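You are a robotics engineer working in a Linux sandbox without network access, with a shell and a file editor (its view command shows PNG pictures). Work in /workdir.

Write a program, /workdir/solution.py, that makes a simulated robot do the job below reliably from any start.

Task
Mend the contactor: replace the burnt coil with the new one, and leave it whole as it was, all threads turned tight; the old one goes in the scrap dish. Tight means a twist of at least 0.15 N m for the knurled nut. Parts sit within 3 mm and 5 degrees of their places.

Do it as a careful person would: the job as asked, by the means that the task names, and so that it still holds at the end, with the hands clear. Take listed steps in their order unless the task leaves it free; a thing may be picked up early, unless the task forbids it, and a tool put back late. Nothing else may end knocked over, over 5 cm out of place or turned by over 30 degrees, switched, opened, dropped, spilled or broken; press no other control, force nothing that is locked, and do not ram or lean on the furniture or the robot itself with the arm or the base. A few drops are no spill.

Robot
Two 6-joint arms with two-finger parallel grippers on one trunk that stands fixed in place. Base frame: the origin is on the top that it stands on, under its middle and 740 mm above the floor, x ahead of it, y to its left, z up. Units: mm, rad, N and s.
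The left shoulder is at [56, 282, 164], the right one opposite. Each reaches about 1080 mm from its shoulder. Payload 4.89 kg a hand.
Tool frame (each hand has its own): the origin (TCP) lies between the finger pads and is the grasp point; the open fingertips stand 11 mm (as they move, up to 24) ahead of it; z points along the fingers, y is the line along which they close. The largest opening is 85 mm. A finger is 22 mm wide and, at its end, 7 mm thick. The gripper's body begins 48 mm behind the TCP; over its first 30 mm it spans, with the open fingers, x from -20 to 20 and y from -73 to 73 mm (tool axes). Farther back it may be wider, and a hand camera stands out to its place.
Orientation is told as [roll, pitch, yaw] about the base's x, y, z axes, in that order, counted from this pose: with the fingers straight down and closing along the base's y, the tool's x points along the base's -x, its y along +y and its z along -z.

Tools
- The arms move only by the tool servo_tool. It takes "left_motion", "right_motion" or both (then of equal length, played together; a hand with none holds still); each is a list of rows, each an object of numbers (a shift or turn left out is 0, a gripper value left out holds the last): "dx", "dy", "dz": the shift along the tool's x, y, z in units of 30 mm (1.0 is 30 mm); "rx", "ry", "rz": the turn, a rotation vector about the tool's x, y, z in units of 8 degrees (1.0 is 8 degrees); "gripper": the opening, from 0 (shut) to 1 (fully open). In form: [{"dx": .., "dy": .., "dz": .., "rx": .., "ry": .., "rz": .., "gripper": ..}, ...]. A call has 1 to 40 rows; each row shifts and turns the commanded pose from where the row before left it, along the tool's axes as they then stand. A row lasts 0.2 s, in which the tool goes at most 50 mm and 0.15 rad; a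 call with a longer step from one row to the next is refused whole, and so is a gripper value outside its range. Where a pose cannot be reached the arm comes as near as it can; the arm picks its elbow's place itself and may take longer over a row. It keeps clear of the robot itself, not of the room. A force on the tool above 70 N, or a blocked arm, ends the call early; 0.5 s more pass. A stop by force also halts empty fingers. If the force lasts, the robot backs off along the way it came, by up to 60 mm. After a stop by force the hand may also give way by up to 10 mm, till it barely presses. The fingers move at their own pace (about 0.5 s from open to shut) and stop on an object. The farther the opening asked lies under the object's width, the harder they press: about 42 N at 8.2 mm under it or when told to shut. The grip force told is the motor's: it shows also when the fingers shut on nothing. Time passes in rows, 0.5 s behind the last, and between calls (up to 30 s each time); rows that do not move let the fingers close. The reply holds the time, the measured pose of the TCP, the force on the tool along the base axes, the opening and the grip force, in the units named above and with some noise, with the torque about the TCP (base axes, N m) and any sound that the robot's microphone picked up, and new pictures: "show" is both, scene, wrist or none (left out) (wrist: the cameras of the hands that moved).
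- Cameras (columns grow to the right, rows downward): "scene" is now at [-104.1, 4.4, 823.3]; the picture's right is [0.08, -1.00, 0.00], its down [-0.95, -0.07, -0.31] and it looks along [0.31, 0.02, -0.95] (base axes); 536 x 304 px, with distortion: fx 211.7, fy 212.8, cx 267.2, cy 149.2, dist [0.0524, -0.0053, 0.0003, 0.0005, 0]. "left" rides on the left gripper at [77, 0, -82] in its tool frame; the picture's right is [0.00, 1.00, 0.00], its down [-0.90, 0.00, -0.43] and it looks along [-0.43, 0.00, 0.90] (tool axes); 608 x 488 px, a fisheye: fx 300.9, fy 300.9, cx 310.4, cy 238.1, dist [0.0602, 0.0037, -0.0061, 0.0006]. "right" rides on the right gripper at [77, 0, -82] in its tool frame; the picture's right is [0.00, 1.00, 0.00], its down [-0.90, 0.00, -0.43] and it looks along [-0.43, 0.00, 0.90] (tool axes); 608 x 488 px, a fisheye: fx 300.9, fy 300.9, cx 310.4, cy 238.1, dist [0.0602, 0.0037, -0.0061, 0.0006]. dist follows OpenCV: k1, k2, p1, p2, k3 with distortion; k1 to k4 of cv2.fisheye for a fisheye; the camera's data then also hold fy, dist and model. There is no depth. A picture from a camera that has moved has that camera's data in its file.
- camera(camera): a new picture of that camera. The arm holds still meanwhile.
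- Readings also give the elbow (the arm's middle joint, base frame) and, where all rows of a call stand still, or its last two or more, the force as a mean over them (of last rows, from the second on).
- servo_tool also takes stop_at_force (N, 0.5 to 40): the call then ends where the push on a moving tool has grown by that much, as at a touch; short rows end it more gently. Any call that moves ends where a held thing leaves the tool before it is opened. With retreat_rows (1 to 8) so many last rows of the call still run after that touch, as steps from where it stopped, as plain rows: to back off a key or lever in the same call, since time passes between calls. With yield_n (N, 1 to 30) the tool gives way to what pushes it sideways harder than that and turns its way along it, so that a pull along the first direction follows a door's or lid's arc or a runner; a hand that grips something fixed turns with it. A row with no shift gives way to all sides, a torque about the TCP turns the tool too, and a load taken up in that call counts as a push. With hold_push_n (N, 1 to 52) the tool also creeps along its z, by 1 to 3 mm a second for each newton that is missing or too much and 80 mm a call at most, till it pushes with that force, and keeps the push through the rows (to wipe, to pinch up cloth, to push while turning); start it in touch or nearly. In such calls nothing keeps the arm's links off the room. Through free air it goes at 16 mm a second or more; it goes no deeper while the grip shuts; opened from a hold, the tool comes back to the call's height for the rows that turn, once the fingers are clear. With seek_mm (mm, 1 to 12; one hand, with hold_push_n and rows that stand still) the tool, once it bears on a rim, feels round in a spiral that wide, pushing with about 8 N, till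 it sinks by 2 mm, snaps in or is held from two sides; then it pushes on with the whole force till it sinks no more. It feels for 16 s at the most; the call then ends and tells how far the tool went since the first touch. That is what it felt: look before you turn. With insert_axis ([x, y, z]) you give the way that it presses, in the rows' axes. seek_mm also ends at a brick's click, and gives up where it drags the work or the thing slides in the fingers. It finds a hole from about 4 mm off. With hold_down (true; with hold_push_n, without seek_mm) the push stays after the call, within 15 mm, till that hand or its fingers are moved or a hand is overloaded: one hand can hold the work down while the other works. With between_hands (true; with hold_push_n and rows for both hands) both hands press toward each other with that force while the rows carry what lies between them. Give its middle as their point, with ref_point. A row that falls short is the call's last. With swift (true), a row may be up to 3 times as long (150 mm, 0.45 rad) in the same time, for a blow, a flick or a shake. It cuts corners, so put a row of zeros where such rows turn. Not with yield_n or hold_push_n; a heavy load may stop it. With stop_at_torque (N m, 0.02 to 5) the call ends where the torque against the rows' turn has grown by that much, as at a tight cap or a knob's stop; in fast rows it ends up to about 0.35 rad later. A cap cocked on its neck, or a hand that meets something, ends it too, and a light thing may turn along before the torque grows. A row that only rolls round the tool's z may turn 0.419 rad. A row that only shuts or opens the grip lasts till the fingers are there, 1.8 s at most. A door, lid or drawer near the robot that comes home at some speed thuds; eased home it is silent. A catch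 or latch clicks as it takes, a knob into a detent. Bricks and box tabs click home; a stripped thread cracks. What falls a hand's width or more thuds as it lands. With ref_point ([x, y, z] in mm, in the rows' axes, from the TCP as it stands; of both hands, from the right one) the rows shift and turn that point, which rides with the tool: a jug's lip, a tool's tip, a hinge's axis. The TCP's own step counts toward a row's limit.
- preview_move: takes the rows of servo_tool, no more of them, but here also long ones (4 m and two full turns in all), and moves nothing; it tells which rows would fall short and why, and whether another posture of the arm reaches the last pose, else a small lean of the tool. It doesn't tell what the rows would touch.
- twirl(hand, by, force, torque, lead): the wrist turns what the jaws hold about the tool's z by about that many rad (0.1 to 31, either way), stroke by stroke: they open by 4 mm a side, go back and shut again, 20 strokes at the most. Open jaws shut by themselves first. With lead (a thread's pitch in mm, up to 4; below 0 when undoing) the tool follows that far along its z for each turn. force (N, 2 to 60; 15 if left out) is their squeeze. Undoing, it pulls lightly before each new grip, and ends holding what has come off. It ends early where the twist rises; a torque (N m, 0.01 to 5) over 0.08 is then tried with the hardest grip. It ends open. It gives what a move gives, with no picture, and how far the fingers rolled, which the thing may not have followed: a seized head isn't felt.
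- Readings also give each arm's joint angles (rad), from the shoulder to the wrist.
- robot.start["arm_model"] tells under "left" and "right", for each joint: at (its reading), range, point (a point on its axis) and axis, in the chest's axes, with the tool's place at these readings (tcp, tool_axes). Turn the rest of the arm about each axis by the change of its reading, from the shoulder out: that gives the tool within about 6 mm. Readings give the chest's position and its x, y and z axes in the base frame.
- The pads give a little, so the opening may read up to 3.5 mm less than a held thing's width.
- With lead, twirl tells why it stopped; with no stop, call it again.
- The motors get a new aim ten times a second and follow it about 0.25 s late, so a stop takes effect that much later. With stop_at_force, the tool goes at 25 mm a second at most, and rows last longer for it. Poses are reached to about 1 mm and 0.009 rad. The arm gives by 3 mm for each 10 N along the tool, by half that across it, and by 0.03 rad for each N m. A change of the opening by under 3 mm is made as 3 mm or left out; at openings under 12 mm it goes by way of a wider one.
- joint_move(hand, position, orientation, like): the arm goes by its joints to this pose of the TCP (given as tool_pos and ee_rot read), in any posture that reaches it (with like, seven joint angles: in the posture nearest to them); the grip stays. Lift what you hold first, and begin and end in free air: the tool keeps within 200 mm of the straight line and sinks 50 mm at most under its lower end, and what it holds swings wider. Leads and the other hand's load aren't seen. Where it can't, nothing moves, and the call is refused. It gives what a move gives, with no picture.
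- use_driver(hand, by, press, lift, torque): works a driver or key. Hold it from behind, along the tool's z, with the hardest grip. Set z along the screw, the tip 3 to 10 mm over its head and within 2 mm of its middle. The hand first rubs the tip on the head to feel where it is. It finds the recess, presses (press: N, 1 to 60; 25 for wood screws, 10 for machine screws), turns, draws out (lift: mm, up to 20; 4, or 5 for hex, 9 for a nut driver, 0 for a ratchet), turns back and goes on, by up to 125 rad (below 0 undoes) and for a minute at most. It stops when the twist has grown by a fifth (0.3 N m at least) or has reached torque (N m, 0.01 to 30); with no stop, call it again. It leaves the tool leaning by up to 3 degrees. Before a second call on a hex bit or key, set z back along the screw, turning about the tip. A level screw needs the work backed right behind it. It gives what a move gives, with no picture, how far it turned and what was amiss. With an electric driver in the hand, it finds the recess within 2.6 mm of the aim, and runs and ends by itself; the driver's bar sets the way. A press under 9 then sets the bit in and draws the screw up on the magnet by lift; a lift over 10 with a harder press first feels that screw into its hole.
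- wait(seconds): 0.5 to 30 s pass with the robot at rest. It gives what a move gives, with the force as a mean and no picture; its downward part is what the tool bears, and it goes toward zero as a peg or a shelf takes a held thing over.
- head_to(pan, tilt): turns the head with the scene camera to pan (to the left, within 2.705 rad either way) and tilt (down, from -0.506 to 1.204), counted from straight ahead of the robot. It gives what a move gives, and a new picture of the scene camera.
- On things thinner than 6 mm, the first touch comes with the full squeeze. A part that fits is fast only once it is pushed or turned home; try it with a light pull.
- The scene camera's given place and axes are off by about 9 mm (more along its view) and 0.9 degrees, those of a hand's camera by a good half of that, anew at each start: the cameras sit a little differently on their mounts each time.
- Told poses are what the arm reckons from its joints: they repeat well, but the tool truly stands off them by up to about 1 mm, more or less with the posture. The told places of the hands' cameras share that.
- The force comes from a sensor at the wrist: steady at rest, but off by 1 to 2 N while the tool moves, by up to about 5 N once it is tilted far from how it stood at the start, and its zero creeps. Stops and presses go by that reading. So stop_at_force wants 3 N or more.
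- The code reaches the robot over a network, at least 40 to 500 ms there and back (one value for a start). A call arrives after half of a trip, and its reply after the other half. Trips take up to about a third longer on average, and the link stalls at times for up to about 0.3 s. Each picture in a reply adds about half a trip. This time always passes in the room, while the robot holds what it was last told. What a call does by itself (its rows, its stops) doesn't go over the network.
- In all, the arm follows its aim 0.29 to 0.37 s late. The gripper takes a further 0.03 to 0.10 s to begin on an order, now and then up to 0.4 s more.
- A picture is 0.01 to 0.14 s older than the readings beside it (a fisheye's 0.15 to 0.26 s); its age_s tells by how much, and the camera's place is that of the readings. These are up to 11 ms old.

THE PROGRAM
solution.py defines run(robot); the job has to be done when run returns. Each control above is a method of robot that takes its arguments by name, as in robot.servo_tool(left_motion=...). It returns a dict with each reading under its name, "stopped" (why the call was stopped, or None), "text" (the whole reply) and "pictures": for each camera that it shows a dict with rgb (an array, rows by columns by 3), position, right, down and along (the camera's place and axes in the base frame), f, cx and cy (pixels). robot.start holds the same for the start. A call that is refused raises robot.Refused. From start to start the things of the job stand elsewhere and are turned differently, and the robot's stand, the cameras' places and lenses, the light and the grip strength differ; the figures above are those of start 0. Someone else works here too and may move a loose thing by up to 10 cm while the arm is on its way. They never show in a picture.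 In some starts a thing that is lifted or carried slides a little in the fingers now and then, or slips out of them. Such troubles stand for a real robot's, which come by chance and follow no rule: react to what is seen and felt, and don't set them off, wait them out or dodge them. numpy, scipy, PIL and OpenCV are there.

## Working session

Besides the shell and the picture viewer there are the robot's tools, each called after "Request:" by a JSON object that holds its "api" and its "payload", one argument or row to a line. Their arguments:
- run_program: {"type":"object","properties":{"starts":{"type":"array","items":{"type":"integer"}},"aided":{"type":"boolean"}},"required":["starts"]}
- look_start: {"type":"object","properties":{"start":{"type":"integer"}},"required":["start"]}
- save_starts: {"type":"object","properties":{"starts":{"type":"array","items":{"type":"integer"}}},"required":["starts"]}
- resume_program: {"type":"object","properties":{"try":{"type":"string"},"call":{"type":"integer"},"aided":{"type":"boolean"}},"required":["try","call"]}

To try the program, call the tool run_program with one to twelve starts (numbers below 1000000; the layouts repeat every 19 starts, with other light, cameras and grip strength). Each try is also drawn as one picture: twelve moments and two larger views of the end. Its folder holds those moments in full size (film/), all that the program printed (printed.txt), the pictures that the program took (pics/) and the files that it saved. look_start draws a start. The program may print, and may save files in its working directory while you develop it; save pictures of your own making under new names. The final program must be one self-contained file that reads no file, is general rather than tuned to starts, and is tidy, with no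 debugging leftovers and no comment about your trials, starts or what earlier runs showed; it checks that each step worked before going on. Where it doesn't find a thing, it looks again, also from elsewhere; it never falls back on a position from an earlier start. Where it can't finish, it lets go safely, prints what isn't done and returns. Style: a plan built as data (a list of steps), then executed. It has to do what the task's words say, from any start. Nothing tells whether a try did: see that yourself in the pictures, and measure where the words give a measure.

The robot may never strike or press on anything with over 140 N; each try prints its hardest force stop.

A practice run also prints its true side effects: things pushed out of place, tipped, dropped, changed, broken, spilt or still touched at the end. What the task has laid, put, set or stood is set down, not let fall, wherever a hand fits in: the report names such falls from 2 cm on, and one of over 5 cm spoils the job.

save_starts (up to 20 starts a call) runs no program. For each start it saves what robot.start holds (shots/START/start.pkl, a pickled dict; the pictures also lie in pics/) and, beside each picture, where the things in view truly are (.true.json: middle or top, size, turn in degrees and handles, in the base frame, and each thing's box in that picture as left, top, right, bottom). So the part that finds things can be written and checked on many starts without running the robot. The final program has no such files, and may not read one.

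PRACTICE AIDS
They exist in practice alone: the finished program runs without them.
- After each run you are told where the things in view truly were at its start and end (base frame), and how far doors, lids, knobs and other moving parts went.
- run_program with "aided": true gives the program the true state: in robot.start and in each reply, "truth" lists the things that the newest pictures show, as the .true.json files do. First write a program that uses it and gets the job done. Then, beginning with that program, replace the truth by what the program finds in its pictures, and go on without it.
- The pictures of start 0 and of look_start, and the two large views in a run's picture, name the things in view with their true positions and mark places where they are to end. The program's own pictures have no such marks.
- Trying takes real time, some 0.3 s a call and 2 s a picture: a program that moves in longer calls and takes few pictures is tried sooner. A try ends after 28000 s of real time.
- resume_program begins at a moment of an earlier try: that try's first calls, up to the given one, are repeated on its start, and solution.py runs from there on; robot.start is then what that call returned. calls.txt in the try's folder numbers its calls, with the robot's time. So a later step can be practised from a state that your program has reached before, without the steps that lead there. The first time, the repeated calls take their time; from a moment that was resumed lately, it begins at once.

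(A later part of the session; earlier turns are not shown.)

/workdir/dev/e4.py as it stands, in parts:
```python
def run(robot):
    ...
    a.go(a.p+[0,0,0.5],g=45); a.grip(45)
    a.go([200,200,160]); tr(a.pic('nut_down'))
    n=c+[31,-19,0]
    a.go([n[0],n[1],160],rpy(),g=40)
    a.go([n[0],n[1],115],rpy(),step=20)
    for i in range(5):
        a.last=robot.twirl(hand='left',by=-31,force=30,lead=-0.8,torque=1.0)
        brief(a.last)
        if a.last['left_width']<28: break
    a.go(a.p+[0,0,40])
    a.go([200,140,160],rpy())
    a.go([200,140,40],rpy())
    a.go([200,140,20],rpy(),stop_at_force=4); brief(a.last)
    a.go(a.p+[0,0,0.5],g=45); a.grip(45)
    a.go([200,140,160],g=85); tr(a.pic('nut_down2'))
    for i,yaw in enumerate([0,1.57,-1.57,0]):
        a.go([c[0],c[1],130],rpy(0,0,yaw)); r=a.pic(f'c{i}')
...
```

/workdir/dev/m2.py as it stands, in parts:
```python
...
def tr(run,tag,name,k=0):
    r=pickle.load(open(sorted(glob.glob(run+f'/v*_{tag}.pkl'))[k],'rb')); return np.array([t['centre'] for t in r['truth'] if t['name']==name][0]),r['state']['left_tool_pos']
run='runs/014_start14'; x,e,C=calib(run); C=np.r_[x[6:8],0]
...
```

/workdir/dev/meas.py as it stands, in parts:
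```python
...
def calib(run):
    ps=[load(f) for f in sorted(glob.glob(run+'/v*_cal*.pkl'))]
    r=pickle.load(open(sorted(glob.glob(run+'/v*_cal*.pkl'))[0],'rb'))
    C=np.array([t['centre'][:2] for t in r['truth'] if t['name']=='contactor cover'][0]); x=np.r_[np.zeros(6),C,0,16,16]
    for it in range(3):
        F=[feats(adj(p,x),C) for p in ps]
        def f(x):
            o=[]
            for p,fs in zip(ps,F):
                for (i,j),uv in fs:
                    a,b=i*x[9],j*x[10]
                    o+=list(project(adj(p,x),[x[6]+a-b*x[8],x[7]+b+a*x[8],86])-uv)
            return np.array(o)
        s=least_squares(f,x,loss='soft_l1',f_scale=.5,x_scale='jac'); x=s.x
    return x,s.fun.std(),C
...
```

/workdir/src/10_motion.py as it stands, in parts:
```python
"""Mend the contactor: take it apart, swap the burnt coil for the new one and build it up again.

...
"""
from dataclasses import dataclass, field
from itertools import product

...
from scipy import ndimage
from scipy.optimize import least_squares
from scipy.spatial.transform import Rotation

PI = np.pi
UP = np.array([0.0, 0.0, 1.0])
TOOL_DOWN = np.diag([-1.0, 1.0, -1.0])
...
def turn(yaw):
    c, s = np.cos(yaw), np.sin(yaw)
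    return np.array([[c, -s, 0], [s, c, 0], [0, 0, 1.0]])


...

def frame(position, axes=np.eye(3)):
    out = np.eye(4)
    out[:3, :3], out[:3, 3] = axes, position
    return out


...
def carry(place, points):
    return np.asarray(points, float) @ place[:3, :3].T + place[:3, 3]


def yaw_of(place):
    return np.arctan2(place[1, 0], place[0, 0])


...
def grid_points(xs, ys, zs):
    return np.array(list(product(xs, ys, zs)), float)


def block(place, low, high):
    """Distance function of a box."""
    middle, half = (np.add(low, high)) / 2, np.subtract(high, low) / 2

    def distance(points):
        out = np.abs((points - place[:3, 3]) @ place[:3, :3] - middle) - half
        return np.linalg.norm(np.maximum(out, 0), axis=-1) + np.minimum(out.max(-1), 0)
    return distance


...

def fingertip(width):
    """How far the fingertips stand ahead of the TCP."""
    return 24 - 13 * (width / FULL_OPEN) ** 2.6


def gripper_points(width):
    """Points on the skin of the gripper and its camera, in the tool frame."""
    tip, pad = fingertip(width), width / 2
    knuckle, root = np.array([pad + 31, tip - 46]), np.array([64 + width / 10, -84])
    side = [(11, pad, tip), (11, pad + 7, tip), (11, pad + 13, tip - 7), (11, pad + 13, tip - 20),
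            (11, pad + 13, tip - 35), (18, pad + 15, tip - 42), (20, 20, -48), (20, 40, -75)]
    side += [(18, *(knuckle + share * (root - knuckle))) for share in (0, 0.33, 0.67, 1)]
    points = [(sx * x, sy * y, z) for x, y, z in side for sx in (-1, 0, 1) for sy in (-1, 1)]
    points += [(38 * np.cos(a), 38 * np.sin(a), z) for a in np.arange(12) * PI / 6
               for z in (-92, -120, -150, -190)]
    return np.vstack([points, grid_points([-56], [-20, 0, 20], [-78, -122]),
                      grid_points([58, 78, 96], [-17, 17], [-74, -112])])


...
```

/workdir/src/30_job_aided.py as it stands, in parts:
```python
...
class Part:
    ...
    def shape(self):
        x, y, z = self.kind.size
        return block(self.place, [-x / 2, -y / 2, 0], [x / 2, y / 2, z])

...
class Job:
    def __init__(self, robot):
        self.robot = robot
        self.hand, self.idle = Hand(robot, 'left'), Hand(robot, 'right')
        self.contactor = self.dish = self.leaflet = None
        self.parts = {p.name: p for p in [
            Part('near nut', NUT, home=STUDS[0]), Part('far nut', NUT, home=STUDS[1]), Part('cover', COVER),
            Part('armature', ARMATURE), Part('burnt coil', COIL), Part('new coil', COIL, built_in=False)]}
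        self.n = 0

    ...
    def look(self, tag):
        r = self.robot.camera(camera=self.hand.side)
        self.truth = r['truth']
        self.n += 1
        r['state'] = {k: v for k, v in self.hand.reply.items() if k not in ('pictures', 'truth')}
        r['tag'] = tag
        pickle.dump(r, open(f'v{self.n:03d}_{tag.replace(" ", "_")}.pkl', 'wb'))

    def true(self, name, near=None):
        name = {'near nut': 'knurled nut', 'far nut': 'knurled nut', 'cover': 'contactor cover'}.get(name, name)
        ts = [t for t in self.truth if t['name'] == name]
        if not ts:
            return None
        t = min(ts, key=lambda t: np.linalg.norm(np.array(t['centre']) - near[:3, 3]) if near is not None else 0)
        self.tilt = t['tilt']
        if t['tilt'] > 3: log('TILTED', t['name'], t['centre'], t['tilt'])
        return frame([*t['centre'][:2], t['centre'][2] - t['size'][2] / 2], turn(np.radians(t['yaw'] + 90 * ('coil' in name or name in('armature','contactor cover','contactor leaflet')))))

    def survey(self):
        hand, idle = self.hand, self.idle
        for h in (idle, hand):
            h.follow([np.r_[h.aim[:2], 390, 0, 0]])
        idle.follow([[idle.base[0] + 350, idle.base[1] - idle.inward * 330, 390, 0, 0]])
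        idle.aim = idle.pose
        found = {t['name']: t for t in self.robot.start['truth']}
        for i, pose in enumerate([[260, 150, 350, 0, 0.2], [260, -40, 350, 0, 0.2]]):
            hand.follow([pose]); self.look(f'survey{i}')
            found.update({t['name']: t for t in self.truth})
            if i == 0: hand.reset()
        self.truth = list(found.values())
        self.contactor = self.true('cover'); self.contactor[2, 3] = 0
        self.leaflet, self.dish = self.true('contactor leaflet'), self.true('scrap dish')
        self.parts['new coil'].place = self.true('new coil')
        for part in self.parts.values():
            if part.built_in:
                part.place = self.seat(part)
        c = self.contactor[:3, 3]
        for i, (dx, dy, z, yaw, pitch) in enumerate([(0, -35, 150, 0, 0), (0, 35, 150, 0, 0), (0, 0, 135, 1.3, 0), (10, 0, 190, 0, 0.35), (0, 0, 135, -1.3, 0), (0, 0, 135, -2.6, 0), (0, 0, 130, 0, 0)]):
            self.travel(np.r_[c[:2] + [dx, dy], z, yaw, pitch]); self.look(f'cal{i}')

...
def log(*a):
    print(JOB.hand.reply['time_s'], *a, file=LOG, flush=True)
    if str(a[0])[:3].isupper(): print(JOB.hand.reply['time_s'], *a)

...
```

```bash
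cd /workdir; cat > src/20_models.py <<'E'

# ---------------------------------------------------------------- models of the things

@dataclass
class Solid:
    """A box or a cylinder of one material, perhaps with a hole along its z."""
    material: str
    place: np.ndarray
    half: np.ndarray
    hole: np.ndarray = None
    round: bool = False

    def at(self, place):
        return replace(self, place=place @ self.place)

    def crossing(self, start, rays, half):
        """Where rays enter and leave the endless prism with these half widths."""
        if self.round:
            square = (rays[:, :2] ** 2).sum(1)
            middle = -(rays[:, :2] @ start[:2]) / square
            chord = middle ** 2 - (start[:2] @ start[:2] - half[0] ** 2) / square
            chord = np.sign(chord) * np.sqrt(np.abs(chord))
            return middle - chord, middle + chord
        middle, chord = -start[:2] / rays[:, :2], half[:2] / np.abs(rays[:, :2])
        return (middle - chord).max(1), (middle + chord).min(1)

    def hit(self, eye, rays):
        """How far each ray runs till it meets the solid."""
        start, rays = (eye - self.place[:3, 3]) @ self.place[:3, :3], rays @ self.place[:3, :3] + 1e-12
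        enter, leave = self.crossing(start, rays, self.half)
        middle, chord = -start[2] / rays[:, 2], self.half[2] / np.abs(rays[:, 2])
        enter, leave = np.maximum(enter, middle - chord), np.minimum(leave, middle + chord)
        if self.hole is not None:
            first, last = self.crossing(start, rays, self.hole)
            enter = np.where((first < enter) & (enter < last), last, enter)
        return np.where((enter < leave) & (leave > 0), np.maximum(enter, 0), np.inf)

    def distance(self, points):
        local = np.abs((points - self.place[:3, 3]) @ self.place[:3, :3])

        def outside(half):
            if self.round:
                return np.hypot(local[..., 0], local[..., 1]) - half[0]
            x, y = local[..., 0] - half[0], local[..., 1] - half[1]
            return np.hypot(np.maximum(x, 0), np.maximum(y, 0)) + np.minimum(np.maximum(x, y), 0)
        side, end = outside(self.half), local[..., 2] - self.half[2]
        if self.hole is not None:
            side = np.maximum(side, -outside(self.hole))
        return np.hypot(np.maximum(side, 0), np.maximum(end, 0)) + np.minimum(np.maximum(side, end), 0)

    def rim(self, half, shares):
        """Points round the prism's outline, with their outward normals, and its length."""
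        if self.round:
            normals = np.c_[np.cos(2 * PI * shares), np.sin(2 * PI * shares), 0 * shares]
            return half[0] * normals, normals, 2 * PI * half[0]
        corners = np.array([[1, -1], [1, 1], [-1, 1], [-1, -1], [1, -1]]) * half[:2]
        marks = np.r_[0, np.cumsum(np.abs(np.diff(corners, axis=0)).sum(1))]
        way = shares * marks[-1]
        angle = (np.searchsorted(marks, way, 'right') - 1) * PI / 2
        return (np.c_[np.interp(way, marks, corners[:, 0]), np.interp(way, marks, corners[:, 1]), 0 * way],
                np.c_[np.cos(angle), np.sin(angle), 0 * way], marks[-1])

    def skin(self, spacing):
        """Points spread over the surface, with their normals."""
        def spread(area):
            count = int(area / spacing ** 2 + 0.5)
            return (np.arange(count) + 0.5) / max(count, 1), np.arange(count) * 0.618034 % 1
        points, normals = [], []
        for half, sign in ((self.half, 1), (self.hole, -1)):
            if half is not None:
                length = self.rim(half, np.zeros(1))[2]
                around, up = spread(2 * self.half[2] * length)
                wall, outward, _ = self.rim(half, around)
                points.append(wall + np.outer(2 * up - 1, self.half[2] * UP))
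                normals.append(sign * outward)
        for sign in (-1, 1):
            face = np.c_[2 * np.transpose(spread(4 * self.half[0] * self.half[1])) - 1]
            points.append(np.c_[face, np.full(len(face), sign)] * self.half)
            normals.append(np.tile(sign * UP, (len(face), 1)))
        points, normals = carry(self.place, np.vstack(points)), np.vstack(normals) @ self.place[:3, :3].T
        real = self.distance(points) < 1e-3
        return points[real], normals[real]

    def edges(self, eye, spacing):
        """Points on the edges and on the outline as seen from the eye, with their directions."""
        def steps(length):
            count = int(length / spacing + 0.5)
            return (np.arange(count) + 0.5) / max(count, 1)
        points, directions, rise = [], [], self.half[2] * UP
        for half in (self.half, self.hole):
            if half is None:
                continue
            rim, outward, _ = self.rim(half, steps(self.rim(half, np.zeros(1))[2]))
            for sign in (1, -1) if self.half[2] > 0.3 else (1,):
                points.append(rim + sign * rise)
                directions.append(np.cross(UP, outward))
            if self.round:
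                x, y, _ = (eye - self.place[:3, 3]) @ self.place[:3, :3]
                angles = np.arctan2(y, x) + np.arccos(min(half[0] / np.hypot(x, y), 1)) * np.array([-1, 1])
                corners = self.rim(half, angles / (2 * PI))[0]
            else:
                corners = grid_points([-half[0], half[0]], [-half[1], half[1]], [0])
            line = np.outer(2 * steps(2 * self.half[2]) - 1, rise)
            points.append((corners[:, None] + line).reshape(-1, 3))
            directions.append(np.tile(UP, (len(points[-1]), 1)))
        return carry(self.place, np.vstack(points)), np.vstack(directions) @ self.place[:3, :3].T


def box(material, x, y, z, hole=None):
    """A box between bounds; a single number stands for its negative and itself."""
    low, high = np.transpose([(-v, v) if np.isscalar(v) else sorted(v) for v in (x, y, z)])
    return Solid(material, frame((low + high) / 2), (high - low) / 2, None if hole is None else np.array(hole))


def drum(material, xy, radius, z, hole=None):
    return Solid(material, frame([*xy, np.mean(z)]), np.array([radius, radius, (z[1] - z[0]) / 2]),
                 None if hole is None else np.array([hole, hole]), True)


def bar(start, end, half, across=(1.0, 0, 0), round=False, beyond=0.0):
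    """A piece of the robot between two points."""
    along = np.subtract(end, start)
    length = np.linalg.norm(along)
    side = np.cross(along, np.add(across, 1e-6))
    side /= np.linalg.norm(side)
    axes = np.c_[np.cross(side, along / length), side, along / length]
    return Solid('any', frame(np.add(start, end) / 2, axes), np.r_[half, length / 2 + beyond], None, round)


def cast(solids, eye, rays):
    """For each ray, how far it runs and the index of the solid that it meets (-1 for none)."""
    depth, index = np.full(len(rays), np.inf), np.full(len(rays), -1)
    for number, solid in enumerate(solids):
        way = solid.place[:3, 3] - eye
        clear = way @ way - solid.half @ solid.half
        near = np.flatnonzero(rays @ way > np.sqrt(clear)) if clear > 0 else np.arange(len(rays))
        if len(near):
            run = solid.hit(eye, rays[near])
            first = run < depth[near]
            depth[near[first]], index[near[first]] = run[first], number
    return depth, index


class Model:
    """The shape and the materials of a thing."""

    def __init__(self, *solids):
        self.solids = solids
        corners = np.vstack([carry(s.place, grid_points(*[(-h, h) for h in s.half]))
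                             for s in solids if s.material != 'mat'])
        self.low, self.high = corners.min(0), corners.max(0)
        self.middle, self.size = (self.low + self.high) / 2, self.high - self.low
        self.radius = np.linalg.norm(self.size) / 2

    def at(self, place):
        return [solid.at(place) for solid in self.solids]

    @cached_property
    def skin(self):
        """Points on the surface in random order, their normals and materials, and from where each is seen."""
        spacing = self.radius / 10
        pieces = [solid.skin(spacing) for solid in self.solids]
        points, normals = (np.vstack(column) for column in zip(*pieces))
        materials = np.concatenate([np.full(len(piece[0]), MATERIALS.index(solid.material))
                                    for solid, piece in zip(self.solids, pieces)])
        bare = np.min([solid.distance(points + 0.05 * normals) for solid in self.solids], 0) > 0
        order = np.random.default_rng(0).permutation(np.flatnonzero(bare))
        points, normals, materials = points[order], normals[order], materials[order]
        seen = []
        for eye in self.middle + 6 * self.radius * DIRECTIONS:
            way = points - eye
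            run = np.linalg.norm(way, axis=1)
            behind = ((way * normals).sum(1) > -0.05 * run)
            seen.append(behind | (cast(self.solids, eye, way / run[:, None])[0] > run - 0.3))
        return points, normals, materials, np.array(seen)

    @cached_property
    def hull(self):
        """The corners of the convex hull."""
        points = np.vstack([solid.edges(self.middle + 1e3, 2.0)[0] for solid in self.solids])
        points = np.vstack([points] + [carry(s.place, grid_points(*[(-h, h) for h in s.half]))
                                       for s in self.solids if not s.round])
        return points[ConvexHull(points).vertices]


def spread_directions(count):
    index = np.arange(count) + 0.5
    z, angle = 1 - 2 * index / count, PI * (1 + 5 ** 0.5) * index
    return np.c_[np.sqrt(1 - z * z) * np.cos(angle), np.sqrt(1 - z * z) * np.sin(angle), z]


def coil_model(flange, winding):
    return Model(box(flange, 17, 19, (0, 1.5), hole=(6.5, 8.5)), box(flange, 17, 19, (26.5, 28), hole=(6.5, 8.5)),
                 box(winding, 15.5, 17.5, (1.5, 26.5), hole=(6.5, 8.5)),
                 *[box('brass', (15.5 * s, 23 * s), (10 * s, 16 * s), (24.5, 25.5)) for s in SIGNS])


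def gripper_solids(width):
    """The fingers and the palm in the tool frame, as far as they hide things from the camera."""
    tip, pad = fingertip(width), width / 2
    solids = [box('any', 21, 42, (-110, -47))]
    for s in SIGNS:
        solids += [box('any', 11.5, (s * pad, s * (pad + 8)), (tip - 38, tip + 0.5)),
                   box('any', 9, (s * (pad + 7), s * (pad + 15)), (tip - 40, tip - 5)),
                   box('any', 15, (s * (pad + 2), s * (pad + 35)), (tip - 54, tip - 37)),
                   bar([0, s * (pad + 7), tip - 44], [0, s * 13, -84], (20, 7), beyond=5),
                   bar([0, s * (pad + 25), tip - 46], [0, s * (60 + width / 10), -84], (16, 9), beyond=7)]
    return solids


DIRECTIONS = spread_directions(120)
SIGNS = (-1, 1)
STUDS = [(-31, 19), (31, -19)]
NUT = Model(drum('dark', (0, 0), 12, (8, 18), hole=2.5), drum('dark', (0, 0), 7, (0, 8), hole=2.5))
COVER = Model(
    box('white', 40, 28, (0, 59.5), hole=(37.5, 25.5)), box('white', 40, 28, (59.5, 62)),
    box('orange', 4.7, 6.9, (62, 62.1)), box('orange', (-40.1, -40), 20, (4, 11)),
    box('dark', 37.5, 25.5, (59.3, 59.5)),
    *[drum('metal', (15.5 * s, y), 4.5, (62, 62.1)) for s in SIGNS for y in (-16, 0, 16)],
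    *[drum('metal', xy, 4, (62, 62.1)) for xy in STUDS],
    *[box('black', (40 * s, 40.1 * s), (y - 4.6, y + 4.6), (40, 50)) for s in SIGNS for y in (-15.6, 0, 15.6)],
    *[box('metal', 19, (28 * s, 28.1 * s), (8, 35)) for s in SIGNS])
ARMATURE = Model(
    box('dark', 14, 20, (24, 36)), box('iron', 24.5, 7, (18, 24)), box('iron', 5.5, 7, (0, 18)),
    *[box('iron', (19.5 * s, 24.5 * s), 7, (0, 18)) for s in SIGNS],
    *[box('metal', (14 * s, 21 * s), (y - 3, y + 3), (32.5, 34)) for s in SIGNS for y in (-13, 0, 13)])
NEW_COIL, BURNT_COIL = coil_model('white', 'blue'), coil_model('brown', 'brown')
BASE = Model(
    box('plate', 60, 65, (0, 4)), box('dark', 40, 28, (4, 24), hole=(37.5, 25.5)), box('dark', 37.5, 25.5, (4, 10)),
    box('iron', 5.5, 7, (10, 32)), *[box('iron', (19.5 * s, 24.5 * s), 7, (10, 32)) for s in SIGNS],
    box('orange', (-40.1, -40), 20, (10, 18)), *[drum('metal', xy, 2.5, (10, 100)) for xy in STUDS],
    *[drum('metal', (48 * s, 53 * t), 4.5, (4, 4.1)) for s in SIGNS for t in SIGNS])
DISH = Model(box('yellow', 65, 55, (4, 28), hole=(62, 52)), box('yellow', 65, 55, (0, 4)))
LEAFLET = Model(
    *[bar([96 * s, 0, 0], [0, 0, 265], (2, 210)) for s in SIGNS],
    box('mat', (-150, -102), 270, (0, 0.1)), *[box('mat', (-102, -30), (216 * s, 270 * s), (0, 0.1)) for s in SIGNS])
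CAMERA_STAND = [drum('any', (0, 0), 51, (0, 62)), drum('any', (0, 0), 33, (0, 90)),
                box('any', (-105, 67), 25, (84, 106)), bar([-8, 0, 105], [-165, 0, 800], (23, 23), round=True)]
E
cat > src/25_vision.py <<'E'

# ---------------------------------------------------------------- seeing

def rigid(change):
    return frame(change[:3], Rotation.from_rotvec(change[3:6]).as_matrix())


def sample(image, pixels):
    """Values of an image between its pixels, for a table of pixels."""
    pixels = pixels.astype(np.float32)
    return cv2.remap(image, pixels[..., 0], pixels[..., 1], cv2.INTER_LINEAR, borderMode=cv2.BORDER_REPLICATE)


class View:
    """A picture of a hand camera, with what is known of the robot in it."""

    def __init__(self, picture, mount, robot_solids):
        self.rgb = picture['rgb'].astype(np.float32)
        self.height, self.width = self.rgb.shape[:2]
        self.focus, self.middle = np.array([picture['f'], picture['fy']]), np.array([picture['cx'], picture['cy']])
        self.bend = np.r_[picture['dist'][::-1], 1.0]
        self.told, self.mount, self.robot_solids = camera_frame(picture), mount, robot_solids
        self.matches = {}

    @property
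    def place(self):
        return self.told @ rigid(self.mount)

    @property
    def eye(self):
        return self.place[:3, 3]

    def to_pixels(self, local):
        radius = np.hypot(local[..., 0], local[..., 1]) + 1e-9
        angle = np.minimum(np.arctan2(radius, local[..., 2]), 1.5)
        scale = angle * np.polyval(self.bend.astype(angle.dtype), angle * angle) / radius
        return local[..., :2] * scale[..., None] * self.focus.astype(angle.dtype) + self.middle.astype(angle.dtype)

    def project(self, points):
        place = self.place
        return self.to_pixels((points - place[:3, 3]) @ place[:3, :3])

    def rays(self, pixels):
        out = (pixels - self.middle) / self.focus
        radius = np.hypot(*out.T) + 1e-9
        angles = np.linspace(0, 1.5, 300)
        angle = np.interp(radius, angles * np.polyval(self.bend, angles ** 2), angles)
        return np.c_[out * (np.sin(angle) / radius)[:, None], np.cos(angle)] @ self.place[:3, :3].T

    def inside(self, pixels):
        return ((pixels > 3).all(-1) & (pixels < [self.width - 4, self.height - 4]).all(-1)
                & (np.linalg.norm(pixels - self.middle, axis=-1) < 1.08 * self.focus[0]))

    @cached_property
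    def colours(self):
        """Redness, blueness and brightness of each pixel, counted from those of the green mat."""
        logs = np.log(cv2.GaussianBlur(self.rgb, (0, 0), 0.6) + 8)
        colours = logs @ np.array([[1, 0, 1 / 3], [-1, -1, 1 / 3], [0, 1, 1 / 3]], np.float32)
        some = colours[::4, ::4].reshape(-1, 3)
        green = (some[:, 0] + some[:, 1] < -0.2) & (some[:, :2] < -0.02).all(1) & (some[:, 1] > -0.5)
        return colours - np.median(some[green] if green.sum() > 200 else some, 0)

    def match(self, material):
        """For each pixel, the log odds that it shows this material rather than just anything."""
        if material not in self.matches:
            odds = np.full((self.height, self.width), 0.0 if material == 'any' else 0.02, np.float32)
            for share, *numbers in COLOURS.get(material, ()):
                middle, spread = np.float32(numbers[:3]), np.float32(numbers[3:])
                miss = (((self.colours - middle) / spread) ** 2).sum(-1)
                odds += share * 0.03 / spread.prod() * (1 + miss / 6) ** -4.5
            self.matches[material] = odds if material == 'any' else np.log(odds)
        return self.matches[material]

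    def trace(self, pixels, solids, mat):
        """The depth and the material of what these pixels should show."""
        solids = [s for s in solids if s.material != 'mat'] + self.robot_solids
        eye, rays = self.eye, self.rays(pixels)
        depth, index = cast(solids, eye, rays)
        materials = np.array([MATERIALS.index(s.material) for s in solids] + [0])[index]
        floor = eye[2] / np.maximum(-rays[:, 2], 1e-3)
        on_mat = (index < 0) & self.inside(pixels)
        if mat is not None:
            on_mat &= ((eye + floor[:, None] * rays)[:, :2] @ mat[:, :2].T + mat[:, 2]).max(1) < 0
        materials[on_mat] = MATERIALS.index('mat')
        return np.where(self.inside(pixels), np.minimum(depth, floor + 20), 0), materials


class Evidence:
    """What a view says for a model standing somewhere before the things that are known."""

    def __init__(self, view, model, solids, mat):
        self.view, self.model = view, model
        size = (view.width, view.height)
        columns, rows = np.meshgrid(np.arange(view.width // 4) * 4 + 1.5, np.arange(view.height // 4) * 4 + 1.5)
        depth, behind = (v.reshape(rows.shape) for v in view.trace(np.c_[columns.ravel(), rows.ravel()], solids, mat))
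        self.depth = cv2.resize(depth.astype(np.float32), size, interpolation=cv2.INTER_NEAREST)

        def region(index):
            mask = cv2.resize((behind == index).astype(np.uint8), size, interpolation=cv2.INTER_NEAREST)
            return cv2.dilate(mask, np.ones((5, 5), np.uint8)) > 0
        known = np.max([np.where(region(i), view.match(MATERIALS[i]), -9) for i in np.unique(behind)], 0)
        best = np.where(region(0), 0, 3).astype(np.float32)
        self.used = np.unique(model.skin[2])
        self.gains = []
        for material in (MATERIALS[index] for index in self.used):
            if material == 'mat':
                gain = np.clip(view.match('mat'), -3, 0) * region(MATERIALS.index('mat'))
            else:
                gain = np.clip(view.match(material) - np.maximum(known, -2), -3, best)
            self.gains.append(gain.astype(np.float32))
        self.blurred = {}

    def score(self, places, count, blur):
        """For each place, the gain summed over the model's outline, per area of its bounding circle."""
        view, model = self.view, self.model
        points, normals, materials, seen = model.skin
        if blur not in self.blurred:
            self.blurred[blur] = np.array([cv2.GaussianBlur(gain, (0, 0), blur) for gain in self.gains])
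        share = len(points) / min(count, len(points))
        points, normals = np.float32(points[:count]), np.float32(normals[:count])
        layer = np.searchsorted(self.used, materials[:count])
        scores = []
        for some in np.array_split(np.linalg.inv(view.place) @ places, len(places) * count // 200000 + 1):
            axes, shift = np.float32(some[:, :3, :3]), np.float32(some[:, :3, 3])
            local = points @ axes.transpose(0, 2, 1) + shift[:, None]
            eyes = -(shift[:, None] @ axes)[:, 0]
            run = np.sqrt((local * local).sum(-1))
            facing = np.maximum(eyes @ normals.T - (points * normals).sum(1), 0) / run
            facing *= seen[np.argmax((eyes - model.middle) @ DIRECTIONS.T, 1), :count]
            pixels = np.rint(view.to_pixels(local)).astype(np.int32)
            column, row = np.clip(pixels[..., 0], 0, view.width - 1), np.clip(pixels[..., 1], 0, view.height - 1)
            facing *= run < self.depth[row, column] + 6
            scores.append((facing * self.blurred[blur][layer, row, column]).sum(1))
        return np.concatenate(scores) * share / (100 * PI)


def edge_points(view, model, place, solids, mat):
    """The model's edges that the view should show: points, normals in the picture, materials on both sides."""
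    eye = carry(np.linalg.inv(place), view.eye)
    spacing = np.clip(np.linalg.norm(eye) / 100, 1.2, 6)
    points, directions = (np.vstack(column) for column in zip(
        *[solid.edges(eye, spacing) for solid in model.solids if solid.material != 'mat']))
    pixels = view.project(carry(place, points))
    along = view.project(carry(place, points + 0.1 * directions)) - pixels
    length = np.linalg.norm(along, axis=1)
    normals = along[:, ::-1] * [1, -1] / (length[:, None] + 1e-9)
    run = np.linalg.norm(points - eye, axis=1)
    offsets = np.array([-1.8, -0.3, 0.3, 1.8])[:, None, None]
    depth, materials = (v.reshape(4, -1) for v in view.trace(
        (pixels + offsets * normals).reshape(-1, 2), model.at(place) + solids, mat))
    keep = (np.abs(depth[1:3] - run).min(0) < 0.6 + run / 200) & (depth[1:3].min(0) > run - 2 - run / 100)
    keep &= (materials[0] == materials[1]) & (materials[2] == materials[3]) & (length * run > 0.03 * view.focus[0])
    slopes = np.diff(depth, axis=0)[::2] / 1.5
    flat = (np.abs(slopes[0] - slopes[1]) < run / 3000) & (np.abs(depth[1] - depth[2]) < 1)
    keep &= (materials[1] != materials[2]) | ~flat
    return points[keep], normals[keep], materials[1:3, keep]


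def match_edges(view, pixels, normals, materials, reach):
    """For each edge point, how far along its normal the picture's edge lies, and how sure that is."""
    offsets = np.arange(-2 * reach - 4, 2 * reach + 5) / 2
    line = pixels[:, None] + offsets[:, None] * normals[:, None]
    values = sample(view.rgb, line)
    slope = np.linalg.norm(values[:, 2:] - values[:, :-2], axis=-1)[:, 2:-2]
    contrast = slope / (6 + 0.06 * values.mean(-1)[:, 3:-3])
    before, peak, after = slope[:, :-2], slope[:, 1:-1], slope[:, 2:]
    sure = (contrast ** 2 / (1 + contrast ** 2))[:, 1:-1] * (peak >= before) * (peak > after)
    for side, part in zip(materials, (line[:, :-8], line[:, 8:])):
        for index in np.unique(side):
            sure[side == index] /= 1 + np.exp(-sample(view.match(MATERIALS[index]), part[side == index]) - 1)
    best = np.arange(len(sure)), np.argmax(sure * np.exp(-(offsets[4:-4] / (reach + 1)) ** 2), 1)
    bow = 2 * peak[best] - before[best] - after[best] + 1e-6
    return offsets[4:-4][best[1]] + np.clip((after[best] - before[best]) / bow, -1, 1) / 4, sure[best]


def fit_edges(views, model, place, spread, solids, mat, reaches=(5, 3, 2), mount=None):
    """Moves a model till its edges lie on the pictures'. The spread tells how far it may shift and turn along
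    the place's own axes. Returns the place and the share of its edges that were found. A mount is fitted too."""
    spread = np.r_[spread, MOUNT_SPREAD * (mount is not None)]
    free = np.flatnonzero(spread)
    pivot, change = frame(model.middle), np.zeros(12)
    found = 0.0

    def apply(values):
        change[free] = values * spread[free]
        if mount is not None:
            mount[:] = change[6:]
        return place @ pivot @ rigid(change) @ np.linalg.inv(pivot)
    if mount is not None:
        change[6:] = mount
    values = change[free] / spread[free]
    for reach in reaches:
        now, pairs = apply(values), []
        for view in views:
            points, normals, materials = edge_points(view, model, now, solids, mat)
            if len(points) > 5:
                pixels = view.project(carry(now, points))
                offsets, sure = match_edges(view, pixels, normals, materials, reach)
                pairs.append((view, points, normals, pixels + offsets[:, None] * normals, sure,
                              np.where(materials[0] == materials[1], 0.3, 1)))
        if not pairs:
            return place, 0.0
        sure, worth = (np.concatenate([pair[i] for pair in pairs]) for i in (4, 5))

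        def misses(values):
            now = apply(values)
            return np.concatenate([((view.project(carry(now, points)) - goals) * normals).sum(1)
                                   for view, points, normals, goals, *_ in pairs])
        miss = misses(values)
        slopes = np.transpose([misses(values + 0.01 * unit) - miss for unit in np.eye(len(free))]) * 100
        step = np.zeros(len(free))
        for scale in np.geomspace(reach, reach / 4, 6):
            weights = sure * worth / (1 + ((miss + slopes @ step) / scale) ** 2) ** 2
            step = -np.linalg.solve(slopes.T * weights @ slopes + np.eye(len(free)), slopes.T * weights @ miss + values)
        values = values + step
        found = (sure * worth * np.exp(-((miss + slopes @ step) / 1.2) ** 2)).sum() / (worth.sum() + 10)
    return apply(values), found


def camera_frame(picture):
    axes = np.transpose([picture['right'], picture['down'], picture['along']])
    return frame(picture['position'], Rotation.from_matrix(axes).as_matrix())


MOUNT_SPREAD = np.array([4, 4, 8, 0.008, 0.008, 0.008])
E
cat > src/22_colours.py <<'E'
COLOURS = {
    'mat': [(0.9, 0, 0, 0, 0.04, 0.04, 0.3), (0.1, 0.12, 0.08, 0.5, 0.05, 0.04, 0.2)],
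    'white': [(1, 0.22, 0.15, 0.55, 0.05, 0.05, 0.25)],
    'plate': [(1, 0.22, 0.17, 0.15, 0.05, 0.05, 0.3)],
    'dark': [(1, 0.2, 0.17, -0.6, 0.06, 0.06, 0.35)],
    'black': [(1, 0.2, 0.17, -1.5, 0.1, 0.1, 0.5)],
    'iron': [(1, 0.15, 0.15, -0.5, 0.1, 0.08, 0.4)],
    'metal': [(1, 0.22, 0.15, 0, 0.1, 0.1, 0.7)],
    'orange': [(1, 0.8, -0.6, 0, 0.15, 0.25, 0.3)],
    'yellow': [(1, 0.55, -1.2, -0.2, 0.1, 0.45, 0.3)],
    'blue': [(1, -0.5, 0.8, -0.4, 0.3, 0.25, 0.5)],
    'brass': [(1, 0.4, -0.6, -0.3, 0.15, 0.3, 0.5)],
    'brown': [(1, 0.5, -0.1, -0.7, 0.12, 0.12, 0.35)],
}
MATERIALS = ['any', *COLOURS]
E
python - <<'E'
s=open('/workdir/src/10_motion.py').read()
head=s[:s.index('def block(')]
head=head.replace("from dataclasses import dataclass, field\n","from dataclasses import dataclass, replace\nfrom functools import cached_property\n").replace("from scipy.optimize import least_squares\n","from scipy.spatial import ConvexHull\n")
open('/workdir/src/00_head.py','w').write(head)
E
mkdir -p old; cp src/10_motion.py src/30_job_aided.py old/
cat > dev/lib.py <<'E'
import glob,pickle,os,sys,time
for _f in ['00_head','22_colours','20_models','25_vision']:
    exec(compile(open(f'/workdir/src/{_f}.py').read(),_f,'exec'))
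_s=open('/workdir/old/10_motion.py').read(); exec(_s[_s.index('def fingertip'):_s.index('def gripper_points')])
def save(f,im): cv2.imwrite(f,im[:,:,::-1] if im.ndim==3 else im)
def grid(ims,n):
    ims=list(ims)
    while len(ims)%n: ims.append(ims[0]*0)
    return np.vstack([np.hstack(ims[i:i+n]) for i in range(0,len(ims),n)])
def tool_of(s,side='left'): return frame(s[side+'_tool_pos'],Rotation.from_euler('xyz',s[side+'_ee_rot']).as_matrix()@TOOL_DOWN)
def load(f,mount=None):
    r=pickle.load(open(f,'rb')); s=r['state']; T=tool_of(s)
    v=View(r['pictures']['left'],np.zeros(6) if mount is None else mount,[g.at(T) for g in gripper_solids(s['left_width'])]+CAMERA_STAND)
    v.truth,v.tool,v.state,v.file,v.tag=r.get('truth'),T,s,f,r['tag']; return v
NAMES={'contactor cover':COVER,'armature':ARMATURE,'new coil':NEW_COIL,'burnt coil':BURNT_COIL,'knurled nut':NUT,'scrap dish':DISH,'contactor leaflet':LEAFLET}
def true_place(t):
    return frame([*t['centre'][:2],t['centre'][2]-t['size'][2]/2],turn(np.radians(t['yaw']+90*(t['name']!='scrap dish'))))
WHOLE=Model(*BASE.solids,*COVER.at(frame([0,0,24])),*[s for xy in STUDS for s in NUT.at(frame([*xy,86]))])
def show(v,model,place,solids=(),half=None,size=450,reach=2,g=.6):
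    c=v.project(carry(place,model.middle)); half=half or int(1.1*model.radius*300/np.linalg.norm(v.eye-carry(place,model.middle)))+6; z=size/(2*half)
    o=np.round(c).astype(int)-half
    M=np.float32([[z,0,(-o[0]+.5)*z-.5],[0,z,(-o[1]+.5)*z-.5]])
    im=cv2.warpAffine((255*(v.rgb/255)**g).astype(np.uint8),M,(size,size),flags=cv2.INTER_CUBIC)
    P,N,Mt=edge_points(v,model,place,list(solids),None)
    if len(P)>2:
        px=v.project(carry(place,P)); off,sure=match_edges(v,px,N,Mt,reach)
        for p,n,o_,s in zip(px,N,off,sure):
            a=M@np.r_[p,1]; b=M@np.r_[p+o_*n,1]
            if s>.15: cv2.line(im,tuple(np.round(a*16).astype(int)),tuple(np.round(b*16).astype(int)),(0,255,255),1,cv2.LINE_AA,4)
            cv2.circle(im,tuple(np.round(a*16).astype(int)),20,(255,0,0) if s>.15 else (255,255,0),-1,cv2.LINE_AA,4)
    return im[::-1,::-1].copy()
def calibrate(run):
    mount=np.zeros(6); vs=[load(f,mount) for f in sorted(glob.glob(run+'/v*_cal*.pkl'))]
    C=[true_place(t) for t in vs[0].truth if t['name']=='contactor cover'][0]; C[2,3]=0
    P,q=fit_edges(vs,WHOLE,C,[10,10,0,0,0,.1],[],None,(24,16,10,6,3,2,2),mount)
    return mount,P,q,C,vs
E
cat > dev/t1.py <<'E'
exec(open('/workdir/dev/lib.py').read())
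np.set_printoptions(suppress=True,linewidth=200)
for s in (7,9,18,14):
    t=time.time(); m,P,q,C,vs=calibrate(f'runs/014_start{s}'); print(s,m[:3].round(2),m[3:].round(4),(P-C)[:2,3].round(2),round(yaw_of(P),4),round(q,2),round(time.time()-t,1))
save('tmp/a.png',grid([show(v,WHOLE,P,size=600) for v in vs[:6]],3))
E
python dev/t1.py
```

```text
7 [ 0.82 -0.22  1.  ] [-0.0099  0.0024 -0.0029] [-0.99 -0.43] 0.0003 0.57 2.4
9 [  5.11  -0.69 -14.81] [ 0.0094 -0.0091 -0.0045] [-0.13 -0.16] -0.0038 0.59 2.3
18 [-6.87 -0.43  5.95] [ 0.0034 -0.0034 -0.0033] [1.46 0.5 ] 0.003 0.55 2.2
14 [ 1.15  3.59 -3.65] [-0.0029  0.0033 -0.0027] [ 0.37 -0.73] -0.0043 0.63 2.1
```

View /workdir/tmp/a.png

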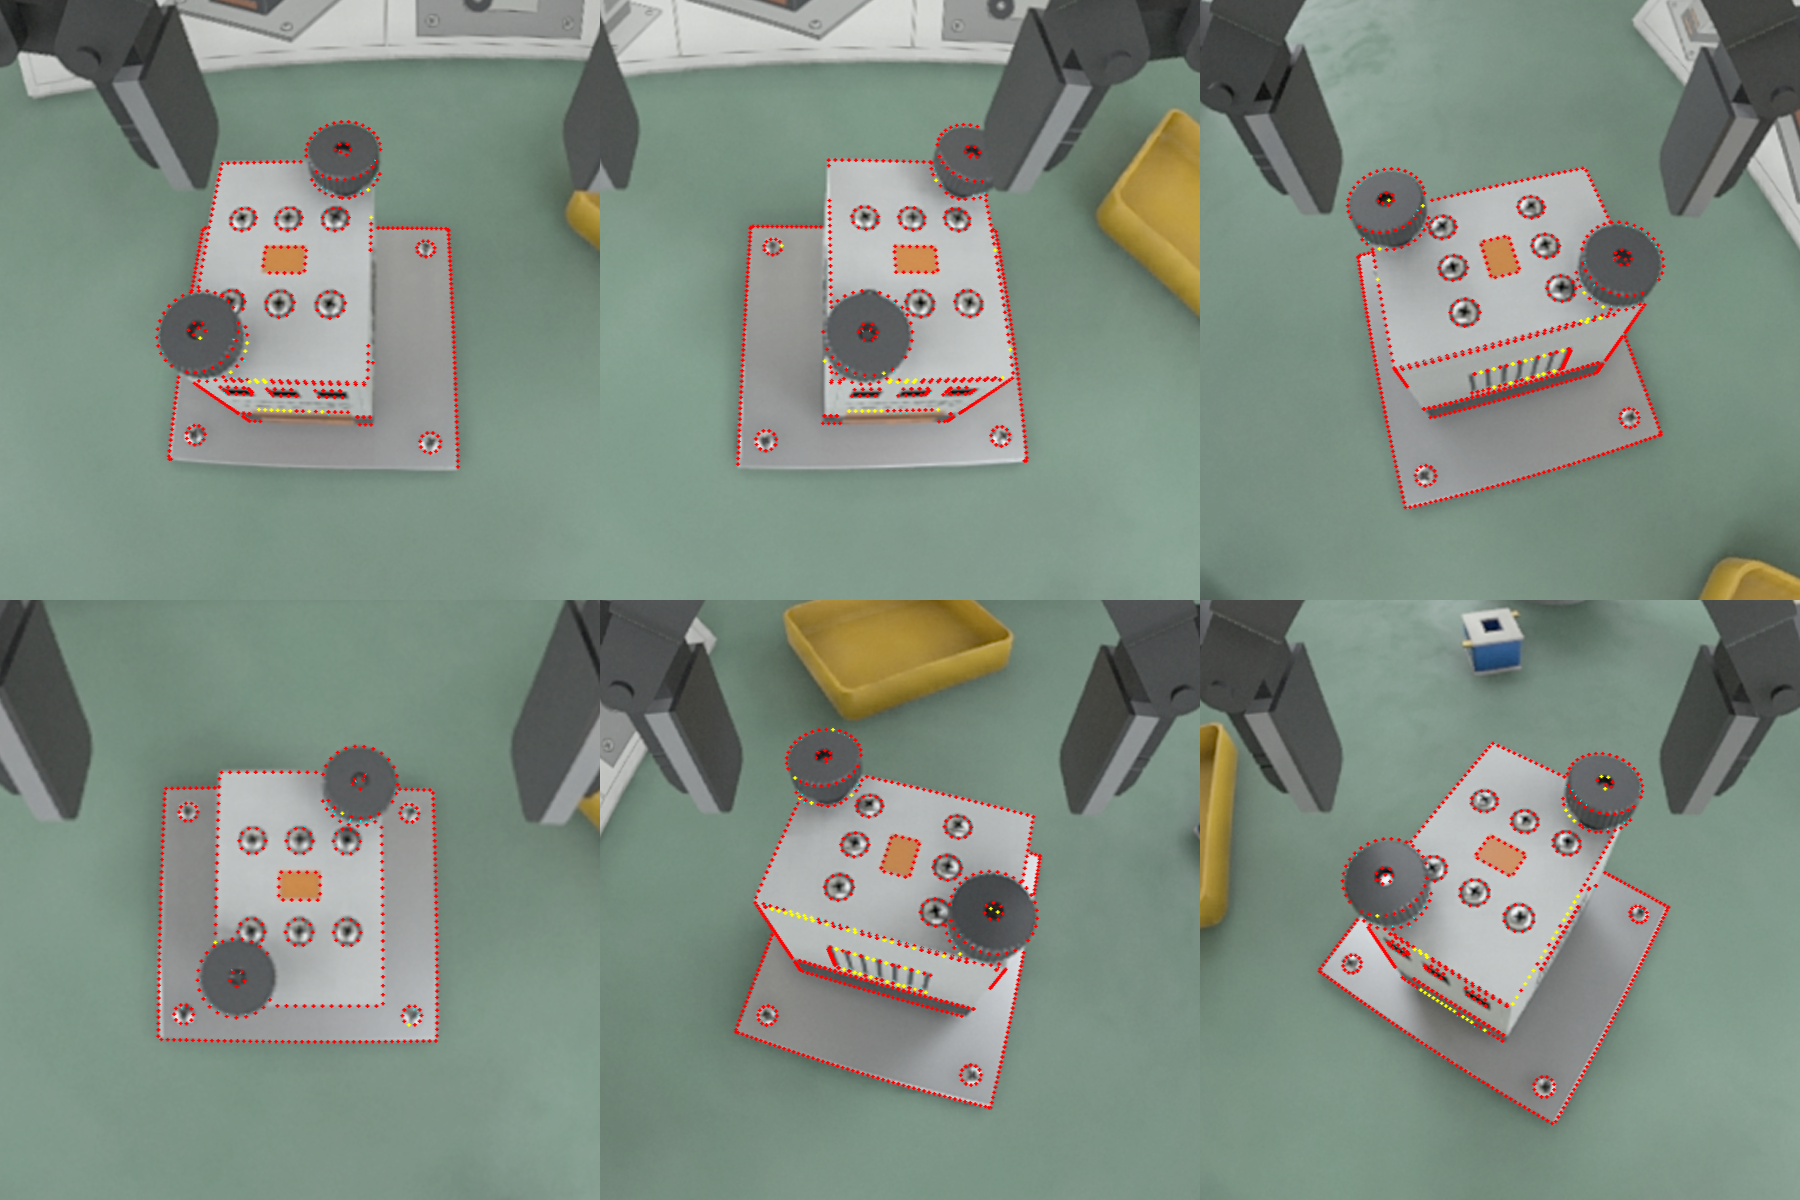

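```bash
cd /workdir; python - <<'E'
s=open('src/25_vision.py').read()
old=s[s.index("    offsets = np.array([-1.8, -0.3, 0.3, 1.8])"):s.index("    return points[keep], normals[keep], materials[1:3, keep]")]
new='''    probes = (pixels + np.array([-1.8, -0.3, 0.3, 1.8])[:, None, None] * normals).reshape(-1, 2)
    depth, materials = (v.reshape(4, -1) for v in view.trace(probes, model.at(place) + solids, mat))
    keep = (np.abs(depth[1:3] - run).min(0) < 1 + run / 100) & (depth[1:3].min(0) > run - 2 - run / 80)
    keep &= (materials[0] == materials[1]) & (materials[2] == materials[3]) & (length * run > 0.04 * view.focus[0])
    steps = np.diff(depth[..., None] * view.rays(probes).reshape(4, -1, 3), axis=0)
    steps /= np.linalg.norm(steps, axis=-1, keepdims=True) + 1e-9
    keep &= (materials[1] != materials[2]) | ((steps[:-1] * steps[1:]).sum(-1).min(0) < 0.97)
'''
open('src/25_vision.py','w').write(s.replace(old,new))
E
cat >> dev/lib.py <<'E'
def calibrated(run):
    f=run+'/cal.pk'
    if not os.path.exists(f): pickle.dump(calibrate(run)[:4],open(f,'wb'))
    m,P,q,C=pickle.load(open(f,'rb')); return m,P,C
def pic(run,tag,k=0):
    return load(sorted(glob.glob(run+f'/v*_{tag}.pkl'))[k],calibrated(run)[0])
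def world(v,run,skip=None):
    m,P,C=calibrated(run); out={}
    for i,t in enumerate(v.truth):
        if t['name'] in NAMES and t['tilt']<4:
            T=true_place(t); T[:2,3]+=(P-C)[:2,3]; out[t['name']+str(i)]=(NAMES[t['name']],T)
    out['base0']=(BASE,P)
    return out
def others(w,key): return [s for k,(m,T) in w.items() if k!=key for s in m.at(T)]
def key_of(w,name,near): return min([k for k in w if k.startswith(name)],key=lambda k:np.linalg.norm(w[k][1][:3,3]-near))
E
cat > dev/t2.py <<'E'
exec(open('/workdir/dev/lib.py').read())
np.set_printoptions(suppress=True,linewidth=200)
run='runs/014_start14'; ims=[]
for tag,k,name in [('find_armature',1,'armature'),('lifted_armature',0,'armature'),('find_new_coil',0,'armature'),('dish',1,'armature'),('over_new_coil',0,'new coil'),('find_new_coil',0,'new coil'),('lifted_burnt_coil',0,'burnt coil'),('find_near_nut',1,'knurled'),('lifted_near_nut',0,'knurled'),('lifted_cover',0,'contactor cover'),('lifted_burnt_coil',0,'base'),('parked_burnt_coil',0,'scrap dish')]:
    v=pic(run,tag,k); w=world(v,run); key=key_of(w,name,v.tool[:3,3]); m,T=w[key]
    P,q=fit_edges([v],m,T,[2,2,0.01,0,0,.03],others(w,key),None); print(tag,name,(P-T)[:3,3].round(2),round(yaw_of(P)-yaw_of(T),3),round(q,2))
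    ims.append(show(v,m,P,others(w,key)))
save('tmp/a.png',grid(ims,4))
E
python dev/t2.py
```

```text
find_armature armature [ 0.41  0.16 -0.  ] -0.0 0.21
lifted_armature armature [0.41 0.13 0.  ] -0.001 0.21
find_new_coil armature [0. 0. 0.] 0.0 0.0
dish armature [0. 0. 0.] 0.0 0.0
over_new_coil new coil [-0.06  0.05 -0.  ] 0.001 0.27
find_new_coil new coil [-0.03 -0.25  0.  ] -0.01 0.35
lifted_burnt_coil burnt coil [1.25 0.21 0.  ] 0.003 0.26
find_near_nut knurled [-0.65  0.6  -0.  ] 0.0 0.3
lifted_near_nut knurled [-0.87 -0.25 -0.  ] 0.0 0.23
lifted_cover contactor cover [-0.53  0.29  0.  ] -0.004 0.4
lifted_burnt_coil base [0.88 0.02 0.  ] -0.0 0.56
parked_burnt_coil scrap dish [-0.08  0.08 -0.  ] -0.01 0.18
```

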